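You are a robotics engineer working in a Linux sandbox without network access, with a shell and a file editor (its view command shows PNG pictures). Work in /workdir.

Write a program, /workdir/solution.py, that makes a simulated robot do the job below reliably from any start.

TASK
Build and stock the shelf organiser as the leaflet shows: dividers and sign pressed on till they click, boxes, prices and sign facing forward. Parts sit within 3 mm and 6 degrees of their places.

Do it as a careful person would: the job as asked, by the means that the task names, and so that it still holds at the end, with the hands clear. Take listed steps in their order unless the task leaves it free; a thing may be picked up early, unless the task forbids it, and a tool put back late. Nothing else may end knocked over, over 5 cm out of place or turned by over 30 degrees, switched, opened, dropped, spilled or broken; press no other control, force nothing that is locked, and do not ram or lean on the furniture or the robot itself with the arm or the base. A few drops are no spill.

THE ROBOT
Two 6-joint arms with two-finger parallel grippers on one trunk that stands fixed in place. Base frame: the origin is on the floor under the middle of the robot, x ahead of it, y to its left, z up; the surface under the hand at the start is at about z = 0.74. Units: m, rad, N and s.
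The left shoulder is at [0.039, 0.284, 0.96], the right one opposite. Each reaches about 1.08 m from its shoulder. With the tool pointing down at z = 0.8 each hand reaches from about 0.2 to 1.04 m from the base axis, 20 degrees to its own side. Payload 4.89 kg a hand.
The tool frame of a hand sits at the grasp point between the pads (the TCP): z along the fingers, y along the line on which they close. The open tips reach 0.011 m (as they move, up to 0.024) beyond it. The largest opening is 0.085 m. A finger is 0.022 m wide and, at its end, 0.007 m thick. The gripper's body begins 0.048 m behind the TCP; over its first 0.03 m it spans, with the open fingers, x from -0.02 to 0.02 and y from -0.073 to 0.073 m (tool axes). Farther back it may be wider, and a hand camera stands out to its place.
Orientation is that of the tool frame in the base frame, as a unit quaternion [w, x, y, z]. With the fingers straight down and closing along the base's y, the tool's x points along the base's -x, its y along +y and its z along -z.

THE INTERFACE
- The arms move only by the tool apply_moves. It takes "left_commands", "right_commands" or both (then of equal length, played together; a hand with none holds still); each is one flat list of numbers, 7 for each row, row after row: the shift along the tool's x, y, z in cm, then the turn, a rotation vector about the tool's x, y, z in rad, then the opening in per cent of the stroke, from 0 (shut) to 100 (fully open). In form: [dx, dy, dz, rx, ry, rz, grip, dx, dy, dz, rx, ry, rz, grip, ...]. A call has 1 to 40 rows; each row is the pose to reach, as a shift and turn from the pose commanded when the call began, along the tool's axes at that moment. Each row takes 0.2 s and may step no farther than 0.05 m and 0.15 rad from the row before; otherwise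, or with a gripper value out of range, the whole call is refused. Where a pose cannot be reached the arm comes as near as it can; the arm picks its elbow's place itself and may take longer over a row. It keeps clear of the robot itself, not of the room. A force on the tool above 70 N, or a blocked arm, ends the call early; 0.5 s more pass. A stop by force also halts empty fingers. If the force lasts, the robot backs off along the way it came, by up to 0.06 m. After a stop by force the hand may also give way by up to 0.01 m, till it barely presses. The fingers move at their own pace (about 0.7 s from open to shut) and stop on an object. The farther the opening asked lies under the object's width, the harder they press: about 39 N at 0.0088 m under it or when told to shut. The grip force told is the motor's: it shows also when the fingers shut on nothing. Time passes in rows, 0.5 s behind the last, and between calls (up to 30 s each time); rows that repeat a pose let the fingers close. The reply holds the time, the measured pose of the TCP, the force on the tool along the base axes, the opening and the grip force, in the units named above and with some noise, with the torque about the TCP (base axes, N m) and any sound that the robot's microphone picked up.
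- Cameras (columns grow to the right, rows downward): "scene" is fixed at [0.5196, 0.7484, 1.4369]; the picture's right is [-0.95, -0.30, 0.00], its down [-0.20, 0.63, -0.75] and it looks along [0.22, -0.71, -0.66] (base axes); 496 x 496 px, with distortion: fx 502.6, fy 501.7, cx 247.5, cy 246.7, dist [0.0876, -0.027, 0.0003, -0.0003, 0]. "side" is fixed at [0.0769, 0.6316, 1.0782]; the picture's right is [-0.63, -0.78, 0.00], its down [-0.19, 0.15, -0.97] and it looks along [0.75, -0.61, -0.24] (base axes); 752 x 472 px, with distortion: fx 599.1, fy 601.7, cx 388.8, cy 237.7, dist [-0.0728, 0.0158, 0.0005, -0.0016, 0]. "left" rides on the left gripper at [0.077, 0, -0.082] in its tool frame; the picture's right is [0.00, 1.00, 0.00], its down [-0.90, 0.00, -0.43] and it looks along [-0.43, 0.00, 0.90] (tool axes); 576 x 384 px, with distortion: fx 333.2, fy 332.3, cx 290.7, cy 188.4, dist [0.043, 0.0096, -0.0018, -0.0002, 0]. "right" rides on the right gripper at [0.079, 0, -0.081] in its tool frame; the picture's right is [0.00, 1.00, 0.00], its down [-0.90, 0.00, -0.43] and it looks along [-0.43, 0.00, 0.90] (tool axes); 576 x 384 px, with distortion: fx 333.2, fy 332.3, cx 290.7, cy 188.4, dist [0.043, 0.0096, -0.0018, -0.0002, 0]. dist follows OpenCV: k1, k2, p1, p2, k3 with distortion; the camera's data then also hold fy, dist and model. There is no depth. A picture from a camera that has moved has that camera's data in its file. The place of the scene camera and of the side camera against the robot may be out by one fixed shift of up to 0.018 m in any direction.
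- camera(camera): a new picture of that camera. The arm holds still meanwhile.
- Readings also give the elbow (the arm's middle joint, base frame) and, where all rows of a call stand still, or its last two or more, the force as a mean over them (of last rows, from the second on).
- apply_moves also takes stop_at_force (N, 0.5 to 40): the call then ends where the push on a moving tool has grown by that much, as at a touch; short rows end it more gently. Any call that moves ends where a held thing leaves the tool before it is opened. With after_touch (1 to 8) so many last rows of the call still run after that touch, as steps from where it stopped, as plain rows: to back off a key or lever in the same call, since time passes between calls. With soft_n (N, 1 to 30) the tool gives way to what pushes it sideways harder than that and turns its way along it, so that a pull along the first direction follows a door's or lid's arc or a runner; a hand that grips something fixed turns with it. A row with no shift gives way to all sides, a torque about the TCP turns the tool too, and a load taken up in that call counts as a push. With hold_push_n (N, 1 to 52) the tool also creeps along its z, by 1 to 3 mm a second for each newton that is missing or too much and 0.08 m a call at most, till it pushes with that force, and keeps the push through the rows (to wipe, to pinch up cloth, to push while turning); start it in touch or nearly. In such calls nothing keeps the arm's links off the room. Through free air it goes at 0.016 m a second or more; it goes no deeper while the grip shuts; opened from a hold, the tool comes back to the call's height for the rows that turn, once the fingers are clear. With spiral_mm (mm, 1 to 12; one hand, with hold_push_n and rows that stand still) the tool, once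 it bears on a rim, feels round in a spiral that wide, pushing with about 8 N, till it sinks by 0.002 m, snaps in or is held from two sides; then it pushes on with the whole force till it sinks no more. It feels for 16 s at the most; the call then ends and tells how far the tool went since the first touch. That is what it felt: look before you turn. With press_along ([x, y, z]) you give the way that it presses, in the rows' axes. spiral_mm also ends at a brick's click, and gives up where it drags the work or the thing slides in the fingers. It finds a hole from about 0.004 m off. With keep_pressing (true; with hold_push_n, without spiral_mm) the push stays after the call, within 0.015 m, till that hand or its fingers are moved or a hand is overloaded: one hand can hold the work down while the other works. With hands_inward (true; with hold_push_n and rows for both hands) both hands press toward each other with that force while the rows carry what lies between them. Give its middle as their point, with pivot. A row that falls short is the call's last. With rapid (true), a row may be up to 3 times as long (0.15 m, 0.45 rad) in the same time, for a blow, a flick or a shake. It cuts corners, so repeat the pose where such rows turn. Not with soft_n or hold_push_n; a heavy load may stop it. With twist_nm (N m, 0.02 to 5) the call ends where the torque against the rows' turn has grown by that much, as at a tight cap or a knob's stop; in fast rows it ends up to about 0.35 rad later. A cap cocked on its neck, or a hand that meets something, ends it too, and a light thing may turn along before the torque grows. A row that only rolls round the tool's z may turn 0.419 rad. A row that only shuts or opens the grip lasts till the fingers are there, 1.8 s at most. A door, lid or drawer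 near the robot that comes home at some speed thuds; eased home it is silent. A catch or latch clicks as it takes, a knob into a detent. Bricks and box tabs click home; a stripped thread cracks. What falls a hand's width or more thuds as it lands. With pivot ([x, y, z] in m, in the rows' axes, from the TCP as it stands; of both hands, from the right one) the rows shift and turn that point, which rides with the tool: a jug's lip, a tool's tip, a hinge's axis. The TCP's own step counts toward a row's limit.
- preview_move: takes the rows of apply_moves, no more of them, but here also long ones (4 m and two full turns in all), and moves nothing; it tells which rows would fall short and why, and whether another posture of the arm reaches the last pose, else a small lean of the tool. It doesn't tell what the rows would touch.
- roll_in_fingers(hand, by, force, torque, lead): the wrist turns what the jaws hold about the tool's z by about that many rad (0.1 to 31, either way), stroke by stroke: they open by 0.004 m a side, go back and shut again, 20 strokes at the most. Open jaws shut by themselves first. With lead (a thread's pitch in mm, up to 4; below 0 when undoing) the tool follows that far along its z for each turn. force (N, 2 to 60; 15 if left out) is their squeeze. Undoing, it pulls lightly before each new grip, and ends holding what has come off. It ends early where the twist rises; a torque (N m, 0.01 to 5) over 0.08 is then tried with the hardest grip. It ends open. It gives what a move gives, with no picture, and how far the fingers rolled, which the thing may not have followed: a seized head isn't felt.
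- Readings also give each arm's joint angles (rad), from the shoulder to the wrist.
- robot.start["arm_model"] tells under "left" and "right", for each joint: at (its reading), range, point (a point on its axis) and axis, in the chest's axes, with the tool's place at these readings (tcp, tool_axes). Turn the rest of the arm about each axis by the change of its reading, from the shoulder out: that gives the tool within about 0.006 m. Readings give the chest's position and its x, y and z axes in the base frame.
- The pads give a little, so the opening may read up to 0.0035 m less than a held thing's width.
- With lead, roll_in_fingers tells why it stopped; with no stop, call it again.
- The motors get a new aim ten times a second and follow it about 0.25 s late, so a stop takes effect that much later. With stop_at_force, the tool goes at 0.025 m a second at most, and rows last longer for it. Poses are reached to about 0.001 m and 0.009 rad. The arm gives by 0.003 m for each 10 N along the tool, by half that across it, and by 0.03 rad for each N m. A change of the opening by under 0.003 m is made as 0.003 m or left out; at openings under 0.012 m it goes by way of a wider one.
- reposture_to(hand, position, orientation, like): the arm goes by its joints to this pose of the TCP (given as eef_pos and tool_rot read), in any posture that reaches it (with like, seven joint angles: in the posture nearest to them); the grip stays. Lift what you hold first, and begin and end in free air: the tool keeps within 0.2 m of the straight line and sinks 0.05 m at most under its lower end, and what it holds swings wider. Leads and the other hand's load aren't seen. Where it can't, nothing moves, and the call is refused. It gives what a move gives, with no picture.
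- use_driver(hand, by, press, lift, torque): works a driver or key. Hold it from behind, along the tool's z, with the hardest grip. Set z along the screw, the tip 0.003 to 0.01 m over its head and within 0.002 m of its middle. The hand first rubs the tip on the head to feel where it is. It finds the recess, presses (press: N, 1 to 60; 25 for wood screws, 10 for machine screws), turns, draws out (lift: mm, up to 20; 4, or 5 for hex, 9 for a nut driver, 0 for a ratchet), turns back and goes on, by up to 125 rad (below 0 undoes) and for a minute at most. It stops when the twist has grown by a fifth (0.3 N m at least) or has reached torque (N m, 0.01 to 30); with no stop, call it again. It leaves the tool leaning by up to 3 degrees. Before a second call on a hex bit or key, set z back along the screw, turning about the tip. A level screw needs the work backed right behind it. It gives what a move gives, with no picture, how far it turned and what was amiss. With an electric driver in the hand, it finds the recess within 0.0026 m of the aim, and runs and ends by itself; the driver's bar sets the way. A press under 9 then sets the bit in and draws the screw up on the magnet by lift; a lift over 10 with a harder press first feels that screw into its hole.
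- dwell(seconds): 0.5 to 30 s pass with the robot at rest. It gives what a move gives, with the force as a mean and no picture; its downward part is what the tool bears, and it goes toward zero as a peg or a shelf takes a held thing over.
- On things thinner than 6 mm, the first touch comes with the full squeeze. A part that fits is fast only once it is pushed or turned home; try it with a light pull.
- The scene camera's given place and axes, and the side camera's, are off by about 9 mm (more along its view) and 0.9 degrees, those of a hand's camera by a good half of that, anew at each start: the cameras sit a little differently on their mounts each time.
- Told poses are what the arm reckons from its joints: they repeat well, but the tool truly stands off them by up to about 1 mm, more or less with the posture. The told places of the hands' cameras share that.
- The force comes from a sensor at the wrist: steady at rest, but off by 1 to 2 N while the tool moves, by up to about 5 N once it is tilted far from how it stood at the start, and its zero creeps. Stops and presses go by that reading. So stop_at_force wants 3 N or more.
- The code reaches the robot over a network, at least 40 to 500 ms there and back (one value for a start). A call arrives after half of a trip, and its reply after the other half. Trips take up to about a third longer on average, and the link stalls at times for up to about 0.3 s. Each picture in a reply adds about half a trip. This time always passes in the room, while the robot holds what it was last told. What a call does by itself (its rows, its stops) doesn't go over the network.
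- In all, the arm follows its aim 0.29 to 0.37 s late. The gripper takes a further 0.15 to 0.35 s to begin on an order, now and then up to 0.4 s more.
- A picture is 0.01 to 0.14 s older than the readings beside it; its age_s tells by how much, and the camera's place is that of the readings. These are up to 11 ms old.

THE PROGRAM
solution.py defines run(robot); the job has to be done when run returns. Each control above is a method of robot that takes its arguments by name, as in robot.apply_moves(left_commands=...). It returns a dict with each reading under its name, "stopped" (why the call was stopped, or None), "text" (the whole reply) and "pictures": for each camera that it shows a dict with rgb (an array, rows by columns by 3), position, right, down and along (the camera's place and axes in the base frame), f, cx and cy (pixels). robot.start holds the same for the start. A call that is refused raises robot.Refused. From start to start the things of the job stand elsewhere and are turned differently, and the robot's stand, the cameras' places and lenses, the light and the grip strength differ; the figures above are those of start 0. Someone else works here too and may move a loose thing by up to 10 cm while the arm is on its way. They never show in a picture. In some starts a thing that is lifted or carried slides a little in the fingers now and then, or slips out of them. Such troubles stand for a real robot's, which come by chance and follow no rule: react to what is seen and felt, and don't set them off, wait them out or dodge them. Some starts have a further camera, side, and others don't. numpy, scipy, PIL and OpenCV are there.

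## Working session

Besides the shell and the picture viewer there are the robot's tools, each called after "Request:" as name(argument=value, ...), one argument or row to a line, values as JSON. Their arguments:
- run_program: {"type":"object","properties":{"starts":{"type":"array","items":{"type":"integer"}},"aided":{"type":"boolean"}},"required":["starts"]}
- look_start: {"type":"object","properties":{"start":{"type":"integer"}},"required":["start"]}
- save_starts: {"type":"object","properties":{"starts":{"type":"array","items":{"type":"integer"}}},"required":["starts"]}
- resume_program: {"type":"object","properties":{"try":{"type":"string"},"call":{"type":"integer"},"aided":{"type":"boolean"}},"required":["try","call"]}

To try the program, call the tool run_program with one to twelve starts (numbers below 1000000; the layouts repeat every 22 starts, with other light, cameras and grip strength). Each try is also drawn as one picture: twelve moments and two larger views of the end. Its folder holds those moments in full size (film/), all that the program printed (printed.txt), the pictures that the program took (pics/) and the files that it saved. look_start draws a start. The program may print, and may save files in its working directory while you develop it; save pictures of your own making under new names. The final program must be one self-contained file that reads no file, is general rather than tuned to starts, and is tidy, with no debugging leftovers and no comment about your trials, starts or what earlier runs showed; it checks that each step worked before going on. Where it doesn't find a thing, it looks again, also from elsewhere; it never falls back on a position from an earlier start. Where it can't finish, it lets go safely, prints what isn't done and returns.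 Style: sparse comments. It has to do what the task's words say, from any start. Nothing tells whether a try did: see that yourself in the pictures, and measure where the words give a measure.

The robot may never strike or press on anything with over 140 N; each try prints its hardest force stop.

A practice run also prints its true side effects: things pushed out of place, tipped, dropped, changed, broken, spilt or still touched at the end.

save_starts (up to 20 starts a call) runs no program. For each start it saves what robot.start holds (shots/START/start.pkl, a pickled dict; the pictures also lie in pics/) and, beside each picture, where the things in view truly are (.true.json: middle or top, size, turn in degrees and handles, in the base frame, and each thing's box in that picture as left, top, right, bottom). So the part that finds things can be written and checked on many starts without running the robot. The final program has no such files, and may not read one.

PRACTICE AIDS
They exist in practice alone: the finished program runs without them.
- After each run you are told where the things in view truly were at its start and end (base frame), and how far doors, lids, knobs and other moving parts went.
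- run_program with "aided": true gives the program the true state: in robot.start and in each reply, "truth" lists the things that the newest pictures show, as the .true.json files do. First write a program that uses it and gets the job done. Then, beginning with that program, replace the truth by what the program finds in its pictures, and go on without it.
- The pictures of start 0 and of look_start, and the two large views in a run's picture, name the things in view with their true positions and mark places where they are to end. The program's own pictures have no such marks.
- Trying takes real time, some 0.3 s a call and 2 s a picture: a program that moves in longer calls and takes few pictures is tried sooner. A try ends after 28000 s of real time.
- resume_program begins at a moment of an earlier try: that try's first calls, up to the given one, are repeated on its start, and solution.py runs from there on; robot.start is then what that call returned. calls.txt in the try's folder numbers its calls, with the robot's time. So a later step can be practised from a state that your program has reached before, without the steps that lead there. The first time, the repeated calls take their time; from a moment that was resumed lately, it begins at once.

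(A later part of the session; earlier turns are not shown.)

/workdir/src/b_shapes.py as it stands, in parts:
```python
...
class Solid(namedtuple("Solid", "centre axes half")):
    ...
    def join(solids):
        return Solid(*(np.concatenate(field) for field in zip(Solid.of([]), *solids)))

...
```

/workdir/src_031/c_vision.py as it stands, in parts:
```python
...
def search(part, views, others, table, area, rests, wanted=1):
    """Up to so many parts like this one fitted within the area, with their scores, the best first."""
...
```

View /workdir/tmp/b.png

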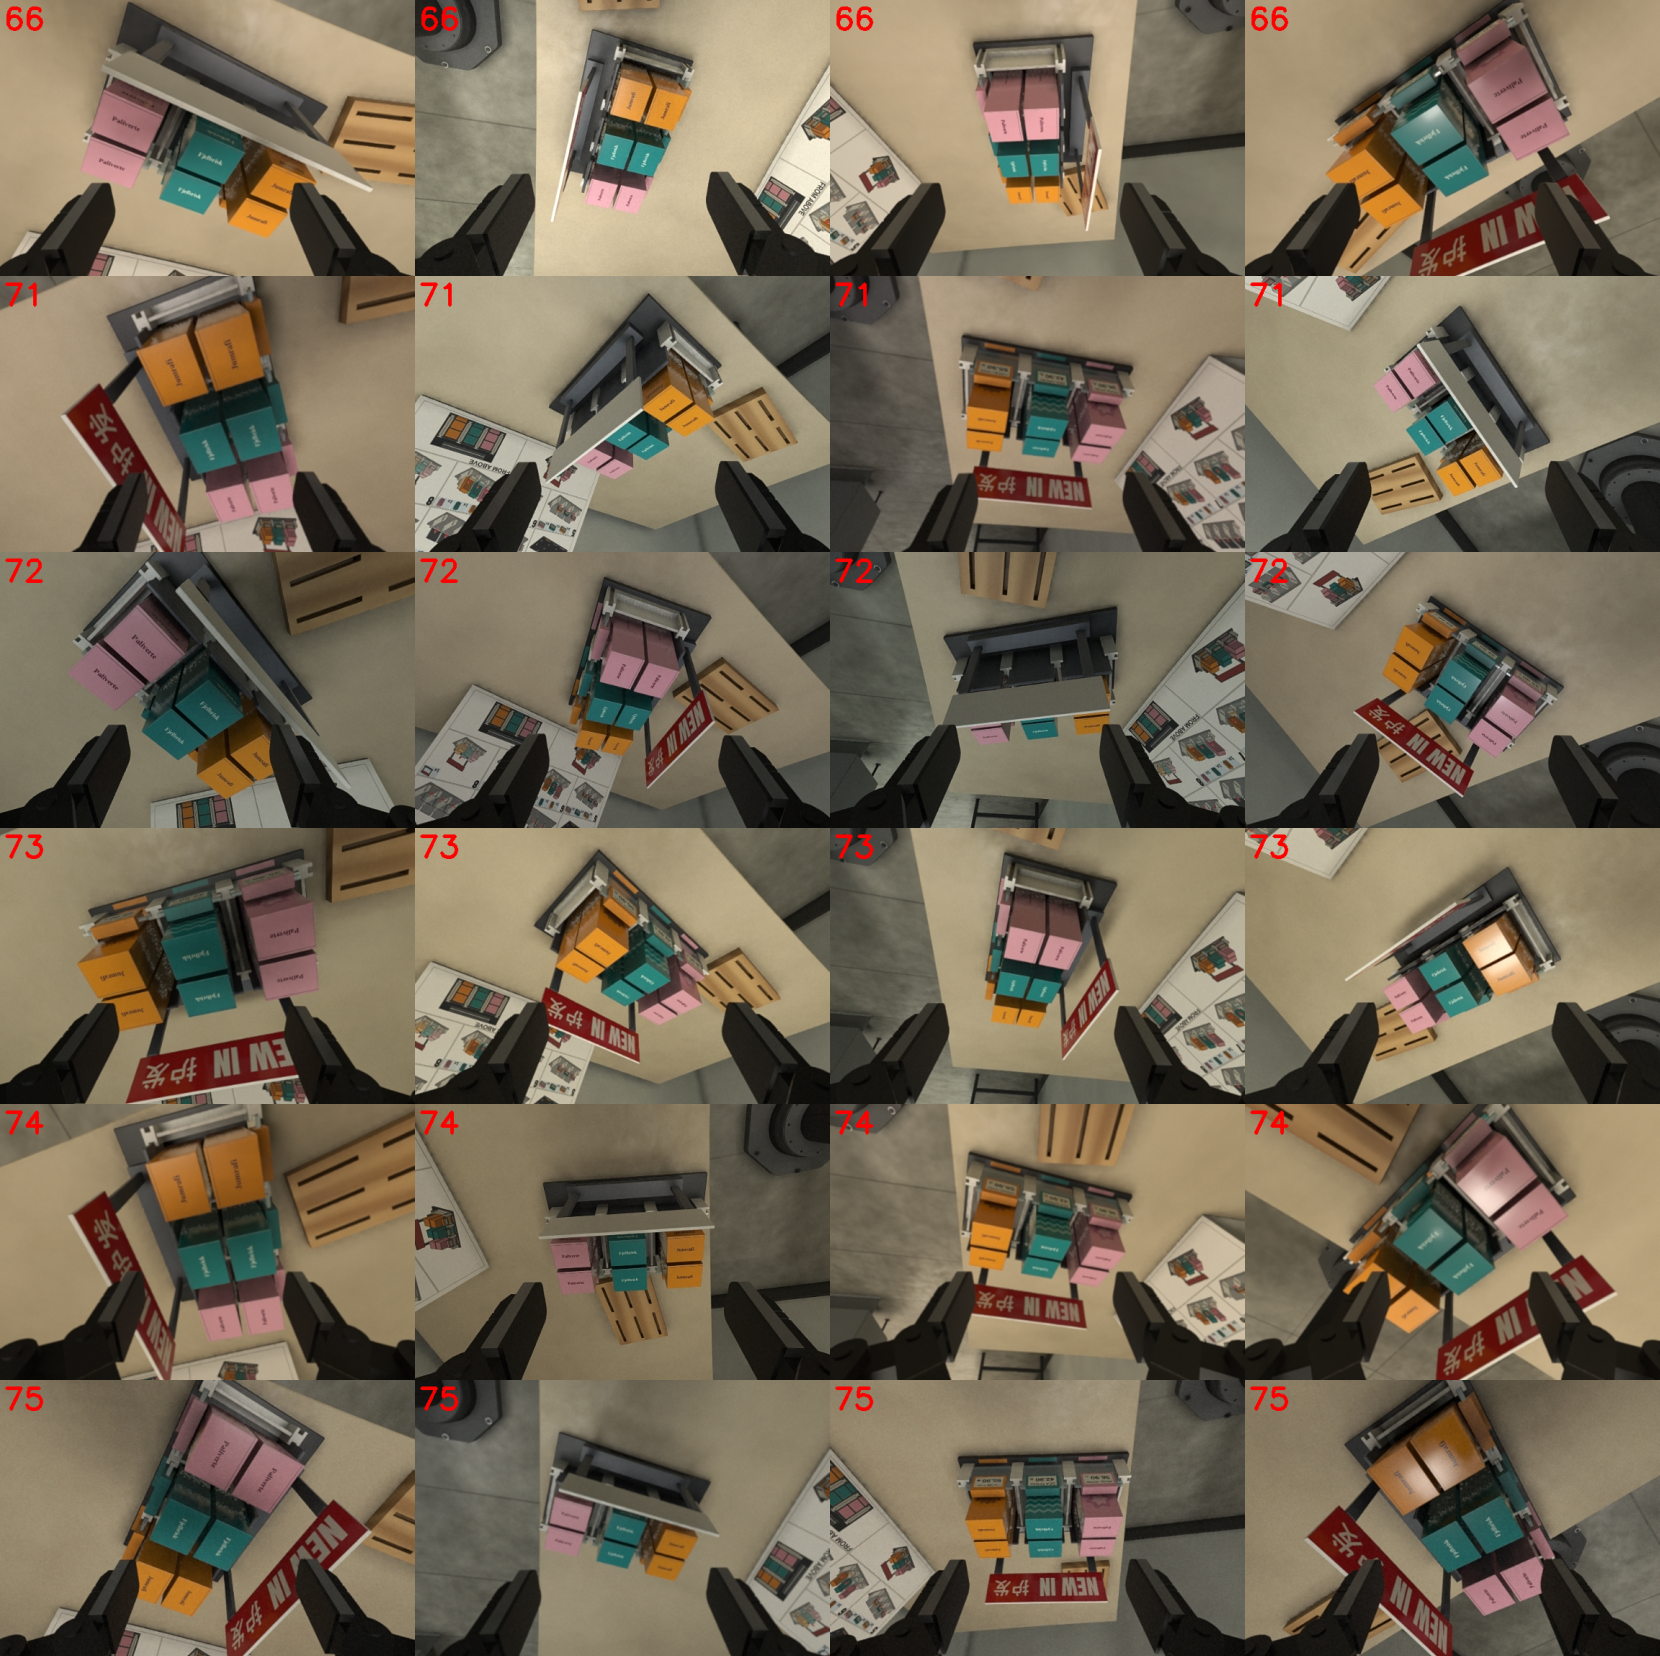

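View /workdir/tmp/a.png

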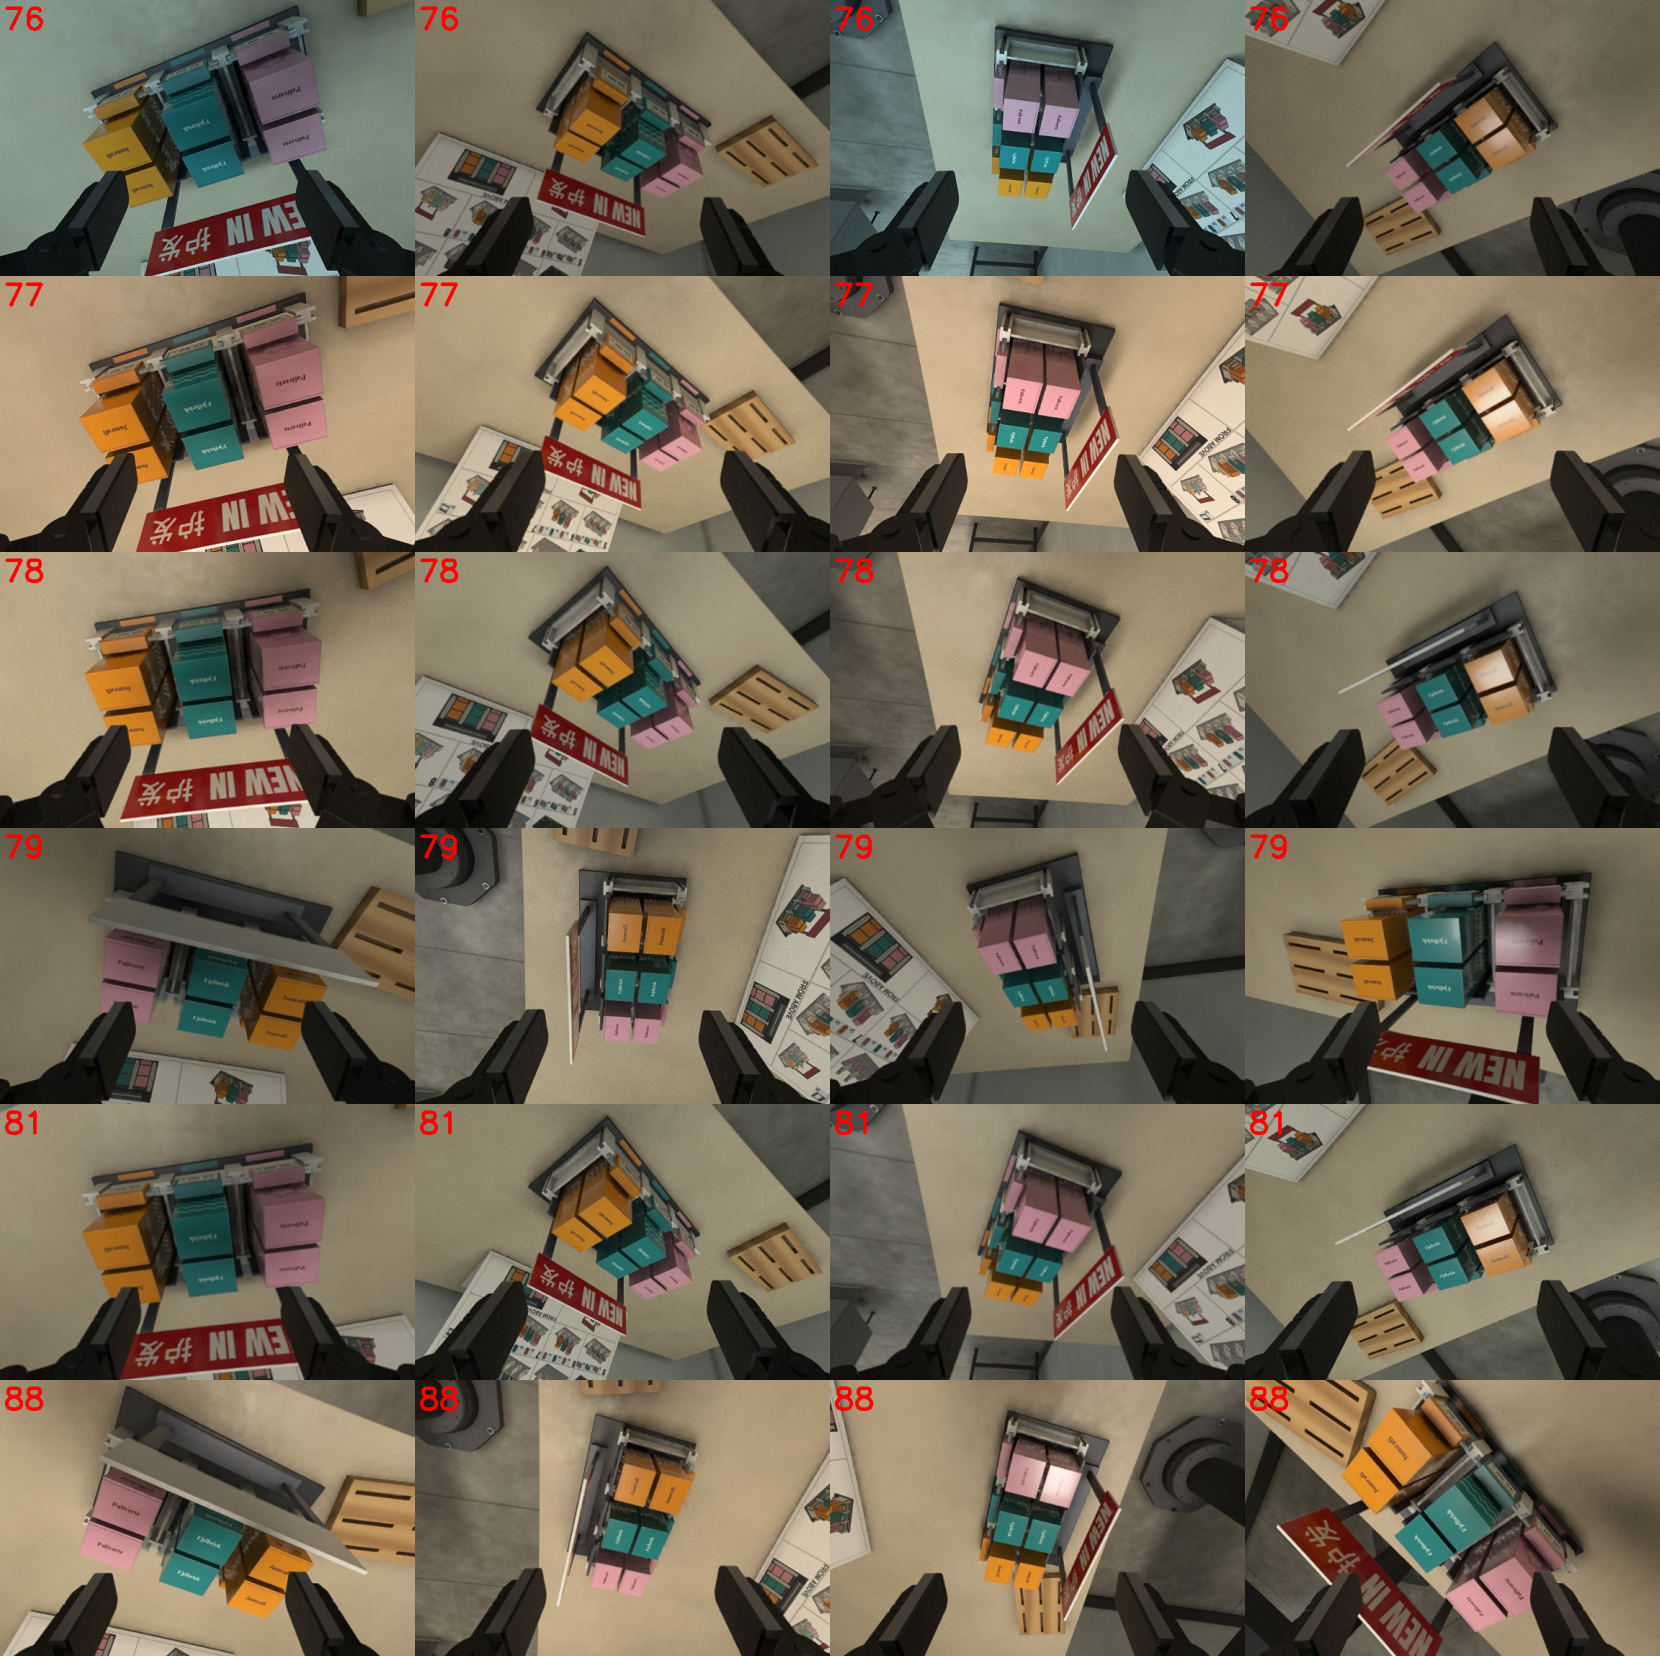

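```bash
cd /workdir; grep -l "stopped on its way" runs/*/printed.txt runs/*/log.txt 2>/dev/null; cat runs/02[6-9]*/replies.txt | grep -o -i "stopped[^\\]*" | sed 's/[-0-9.]\+/N/g' | cut -c1-170 | sort | uniq -c | sort -rn | head; echo; cut -d' ' -f4- runs/031_start75/calls.txt | sort | uniq -c; python3 - <<'E'
import os,glob
L=[l.split() for l in open('runs/031_start75/calls.txt')]
fs=sorted(glob.glob('runs/031_start75/pics/*.png'),key=lambda f:int(os.path.basename(f).split('_')[0]))[4:]
cams=[l for l in L if l[3]=='camera']; print(len(cams),len(fs))
out=[]; prev=0
for l,f in zip(cams,fs):
    out.append(f"{l[0]}(+{int(l[0])-prev})@{float(l[1]):.0f}{os.path.basename(f).split('_')[1][0]}"); prev=int(l[0])
print(' '.join(out[22:]))
E
```

```text
runs/031_start75/printed.txt
runs/028_start55/log.txt
    546 stopped in row N (left hand): the force on the tool changed by as much as was asked; the commanded pose now lies on the row's line, as far along as the tool got"
    329 stopped in row N (right hand): the force on the tool changed by as much as was asked; the commanded pose now lies on the row's line, as far along as the tool got"
     33 stopped in row N (left hand): the held thing left the tool; the commanded pose is now the measured one"
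     14 stopped in row N (right hand): the held thing left the tool; the commanded pose is now the measured one"
      4 stopped in row N (left hand): it sank and bears again, or is held from two sides; the commanded pose is now the measured one"
      2 stopped in row N (left hand): the force on the tool passed its limit at N N (the readings are from after the stop); the commanded pose is now the measured one"
      2 stopped in row N (left hand): the arm was blocked (forearm on something outside); the commanded pose is now the measured one"
      1 stopped in row N (right hand): the force on the tool passed its limit at N N (the readings are from after the stop); the commanded pose is now the measured one"

    687 apply_moves
    179 camera
179 179
51(+3)@121r 54(+3)@131l 58(+4)@146r 65(+7)@157r 70(+5)@164r 74(+4)@170r 84(+10)@188r 87(+3)@197l 90(+3)@206r 95(+5)@222l 105(+10)@245r 109(+4)@256l 112(+3)@266r 116(+4)@280l 126(+10)@304r 130(+4)@315l 133(+3)@324r 137(+4)@339l 145(+8)@357l 150(+5)@364l 155(+5)@377l 162(+7)@391l 165(+3)@398r 180(+15)@427l 189(+9)@442l 191(+2)@445l 194(+3)@455r 198(+4)@478l 205(+7)@490l 210(+5)@496l 213(+3)@501l 221(+8)@516l 226(+5)@523l 231(+5)@534l 239(+8)@551l 244(+5)@557l 248(+4)@566l 255(+7)@579l 258(+3)@588r 274(+16)@618l 282(+8)@635l 287(+5)@641l 291(+4)@651l 298(+7)@663l 300(+2)@668r 315(+15)@696l 322(+7)@709l 327(+5)@716l 331(+4)@728r 338(+7)@740r 341(+3)@748l 356(+15)@777l 363(+7)@791l 366(+3)@797r 375(+9)@811l 376(+1)@811r 381(+5)@822l 388(+7)@835l 390(+2)@840r 399(+9)@853l 400(+1)@853r 404(+4)@865r 411(+7)@879r 414(+3)@886l 423(+9)@899r 424(+1)@900l 429(+5)@914l 436(+7)@929l 439(+3)@936r 448(+9)@950l 449(+1)@950r 454(+5)@961l 461(+7)@975l 463(+2)@979r 472(+9)@994l 473(+1)@994r 478(+5)@1008r 485(+7)@1022r 488(+3)@1029l 496(+8)@1039r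 498(+2)@1041l 507(+9)@1055r 508(+1)@1055l 512(+4)@1065r 515(+3)@1074l 518(+3)@1083r 520(+2)@1086r 524(+4)@1095r 531(+7)@1111r 533(+2)@1116l 546(+13)@1133r 547(+1)@1133l 552(+5)@1147r 559(+7)@1160r 564(+5)@1166r 567(+3)@1173r 574(+7)@1186r 576(+2)@1191l 589(+13)@1208r 590(+1)@1208l 595(+5)@1222r 602(+7)@1237r 604(+2)@1242l 617(+13)@1259r 618(+1)@1259l 622(+4)@1270r 625(+3)@1279l 628(+3)@1288r 630(+2)@1291r 633(+3)@1297r 640(+7)@1311r 642(+2)@1318l 655(+13)@1337r 656(+1)@1337l 660(+4)@1347r 667(+7)@1359r 669(+2)@1370l 682(+13)@1389r 683(+1)@1389l 687(+4)@1399r 694(+7)@1414r 697(+3)@1422l 710(+13)@1442r 711(+1)@1442l 715(+4)@1454r 718(+3)@1463l 721(+3)@1472r 723(+2)@1475r 726(+3)@1483r 733(+7)@1496r 735(+2)@1504l 748(+13)@1524r 749(+1)@1524l 753(+4)@1536r 760(+7)@1549r 762(+2)@1558l 775(+13)@1578r 776(+1)@1578l 781(+5)@1592r 789(+8)@1608r 791(+2)@1618l 804(+13)@1638r 805(+1)@1638l 808(+3)@1648r 811(+3)@1657l 814(+3)@1665r 816(+2)@1669r 820(+4)@1680r 827(+7)@1691r 832(+5)@1698r 836(+4)@1706r 843(+7)@1720r 845(+2)@1724l 856(+11)@1746r 859(+3)@1755l 862(+3)@1764r 864(+2)@1767r
```

```bash
cd /workdir; grep -n -B7 -A6 "stopped on its way" runs/028_start55/log.txt | cut -c1-220; echo; grep -H -i "blocked\|passed its limit" runs/0[12]*/replies.txt | sed 's/\\n/ /g' | python3 -c "
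import sys,re
for l in sys.stdin:
    side=re.search(r'\((left|right) hand\)',l); side=side.group(1) if side else 'left'
    print(l[:75].split(' last')[0], re.search(side+r'_eef_pos: \[[^]]*\]',l).group(0), re.search(side+r'_tool_rot: \[[^]]*\]',l).group(0), re.search(side+r'_elbow: \[[^]]*\]',l).group(0), re.search(r'stopped in[^;]*',l).group(0)[:110])
"
```

```text
32-[132 292s] seen v36 [-0.4  0.1 -0. ][-0.   0.   0.2] 0.95 
33-[132 292s] leg divider [0.925 0.375 0.764] [('l', 'y4', [-0.0, -0.0, 1.0], [0.8, 0.14], 0.0)]
34-[136 300s] seen v37 [-0.5  0.6 -0. ][0.  0.  0.1] 0.82 
35-[139 306s] grip 0.004 0.004
36-[142]   !! snap, thud stopped in row 5 (left hand): the held thing left the tool; the commanded pose is now the measured one
37-the divider slipped out of the fingers; trying again
38-[143]   !! None stopped in row 2 (left hand): the held thing left the tool; the commanded pose is now the measured one
39:the left hand was stopped on its way; trying again
40-[152 330s] found v38 v39 v40 divider [0.8   0.144 0.777] [-0.  0.  1.] 0.56
41-[161 364s] found v38 v39 v40 v41 v42 v43 divider [0.801 0.144 0.776] [-0.  0.  1.] 0.53
42-[172 412s] found v38 v39 v40 v41 v42 v43 v44 v45 v46 divider [0.801 0.144 0.777] [-0.  0.  1.] 0.61
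43-[181 459s] found v38 v39 v40 v41 v42 v43 v44 v45 v46 v47 v48 v49 divider [0.801 0.144 0.777] [-0.  0.  1.] 0.60
44-[181 459s] leg divider [0.801 0.144 0.777] [('l', 'y4', [-0.3, -0.0, 1.0], [0.8, 0.14], 0.0)]
45-[185 495s] seen v50 [-0.4 -0.2 -0. ][ 0.  -0.   0.2] 0.82 

runs/022_start32/replies.txt:#739 ['left_commands', 'hold_push_n', 'press_a left_eef_pos: [0.8137, 0.1001, 0.8119] left_tool_rot: [0.001, 0.004, 1.0, -0.003] left_elbow: [0.395, 0.3321, 1.207] stopped in row 5 (left hand): the force on the tool passed its limit at 70 N (the readings are from after the 
runs/026_start35/replies.txt:#1212 ['left_commands'] n=3 left_eef_pos: [0.6502, -0.0837, 0.8052] left_tool_rot: [-0.415, -0.563, 0.575, -0.424] left_elbow: [0.421, 0.3301, 1.1651] stopped in row 3 (left hand): the arm was blocked (forearm on something outside)
runs/026_start35/replies.txt:#1213 ['left_commands', 'stop_at_force'] n=18  left_eef_pos: [0.6517, -0.0835, 0.8004] left_tool_rot: [-0.416, -0.558, 0.574, -0.431] left_elbow: [0.4262, 0.3301, 1.1561] stopped in row 7 (left hand): the arm was blocked (forearm on something outside)
runs/026_start36/replies.txt:#458 ['right_commands'] n=2 right_eef_pos: [0.7467, -0.1027, 0.7752] right_tool_rot: [-0.115, -0.089, 0.985, 0.091] right_elbow: [0.394, -0.3491, 1.2132] stopped in row 2 (right hand): the force on the tool passed its limit at 70 N (the readings are from after the
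runs/026_start36/replies.txt:#512 ['left_commands'] n=2 left_eef_pos: [0.7094, -0.0683, 0.7793] left_tool_rot: [-0.047, -0.196, 0.978, 0.06] left_elbow: [0.384, 0.2401, 1.1672] stopped in row 2 (left hand): the force on the tool passed its limit at 70 N (the readings are from after the 
runs/026_start36/replies.txt:#530 ['left_commands'] n=2 left_eef_pos: [0.7179, -0.0725, 0.7775] left_tool_rot: [0.023, -0.229, 0.972, 0.048] left_elbow: [0.374, 0.237, 1.1799] stopped in row 2 (left hand): the force on the tool passed its limit at 70 N (the readings are from after the 
```

```bash
cd /workdir; sed -n 180,191p runs/031_start75/calls.txt; cp solution.py final_031.py; cat > solution.py <<'E'
def run(robot):
    s = robot.start
    print(s.get("stopped"), "|", s.get("heard"), "|", s["left_eef_pos"], s["left_finger_gap"], s["left_ft_force"])
E
```

```text
180 426.8 s camera
181 428.0 s apply_moves
182 430.8 s apply_moves
183 432.6 s apply_moves
184 433.7 s apply_moves
185 434.2 s apply_moves
186 436.8 s apply_moves
187 439.2 s apply_moves
188 441.4 s apply_moves
189 441.5 s camera
190 445.4 s apply_moves
191 445.4 s camera
```

Request:
resume_program(
  try="031_start75",
  call=185,
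)

```text
start 75: the program ran to its end; ended at 434 s after 0 calls; force stops 0; side effects: none; picture: runs/032_start75/film.png
truly, at the start (base frame, m): shelf organiser base middle [0.878, -0.111, 0.75], turned -9.0 degrees; clear front stop middle [0.662, 0.335, 0.776], turned -94.0 degrees; clear front stop middle [0.707, 0.332, 0.776], turned -94.0 degrees; clear front stop middle [0.752, 0.329, 0.776], turned -94.0 degrees; grey back stop middle [0.657, 0.231, 0.786], turned -94.0 degrees; grey back stop middle [0.702, 0.228, 0.786], turned -94.0 degrees; grey back stop middle [0.747, 0.225, 0.786], turned -94.0 degrees; pink rose mask box middle [0.87, -0.28, 0.8], turned -78.0 degrees; pink rose mask box middle [0.758, -0.304, 0.8], turned -12.0 degrees; pink price clip middle [0.685, -0.437, 0.758], turned 141.0 degrees; teal sea spray box middle [0.865, -0.559, 0.8], turned -117.0 degrees; teal sea spray box middle [0.672, -0.269, 0.8], turned -16.0 degrees; teal price clip middle [0.883, -0.348, 0.758], turned -2.0 degrees; orange ginger tonic box middle [0.763, -0.427, 0.8], turned 174.0 degrees; orange ginger tonic box middle [0.654, -0.104, 0.8], turned 109.0 degrees; orange price clip middle [0.892, -0.445, 0.758], turned 121.0 degrees
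truly, at the end (base frame, m): shelf organiser base middle [0.766, -0.071, 0.75], turned -9.0 degrees; clear front stop middle [0.662, 0.335, 0.776], turned -94.0 degrees; clear front stop middle [0.707, 0.332, 0.776], turned -94.0 degrees; clear front stop middle [0.752, 0.329, 0.776], turned -94.0 degrees; grey back stop middle [0.657, 0.231, 0.786], turned -94.0 degrees; grey back stop middle [0.702, 0.228, 0.786], turned -94.0 degrees; grey back stop middle [0.747, 0.225, 0.786], turned -94.0 degrees; pink rose mask box middle [0.87, -0.28, 0.8], turned -78.0 degrees; pink rose mask box middle [0.758, -0.304, 0.8], turned -12.0 degrees; pink price clip middle [0.685, -0.437, 0.758], turned 141.0 degrees; teal sea spray box middle [0.865, -0.559, 0.8], turned -117.0 degrees; teal sea spray box middle [0.672, -0.269, 0.8], turned -16.0 degrees; teal price clip middle [0.883, -0.348, 0.758], turned -2.0 degrees; orange ginger tonic box middle [0.763, -0.427, 0.8], turned 174.0 degrees; orange ginger tonic box middle [0.698, 0.099, 0.8], turned 120.0 degrees; orange price clip middle [0.892, -0.445, 0.758], turned 121.0 degrees
stopped in row 1 (left hand): the held thing left the tool; the commanded pose is now the measured one | None | [0.8462, 0.1615, 0.7937] 0.0 [0.6, 0.2, -0.4]
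```

```bash
cd /workdir; cp final_031.py solution.py; cmp solution.py runs/031_start88/solution.py && echo restored
```

```text
restored
```

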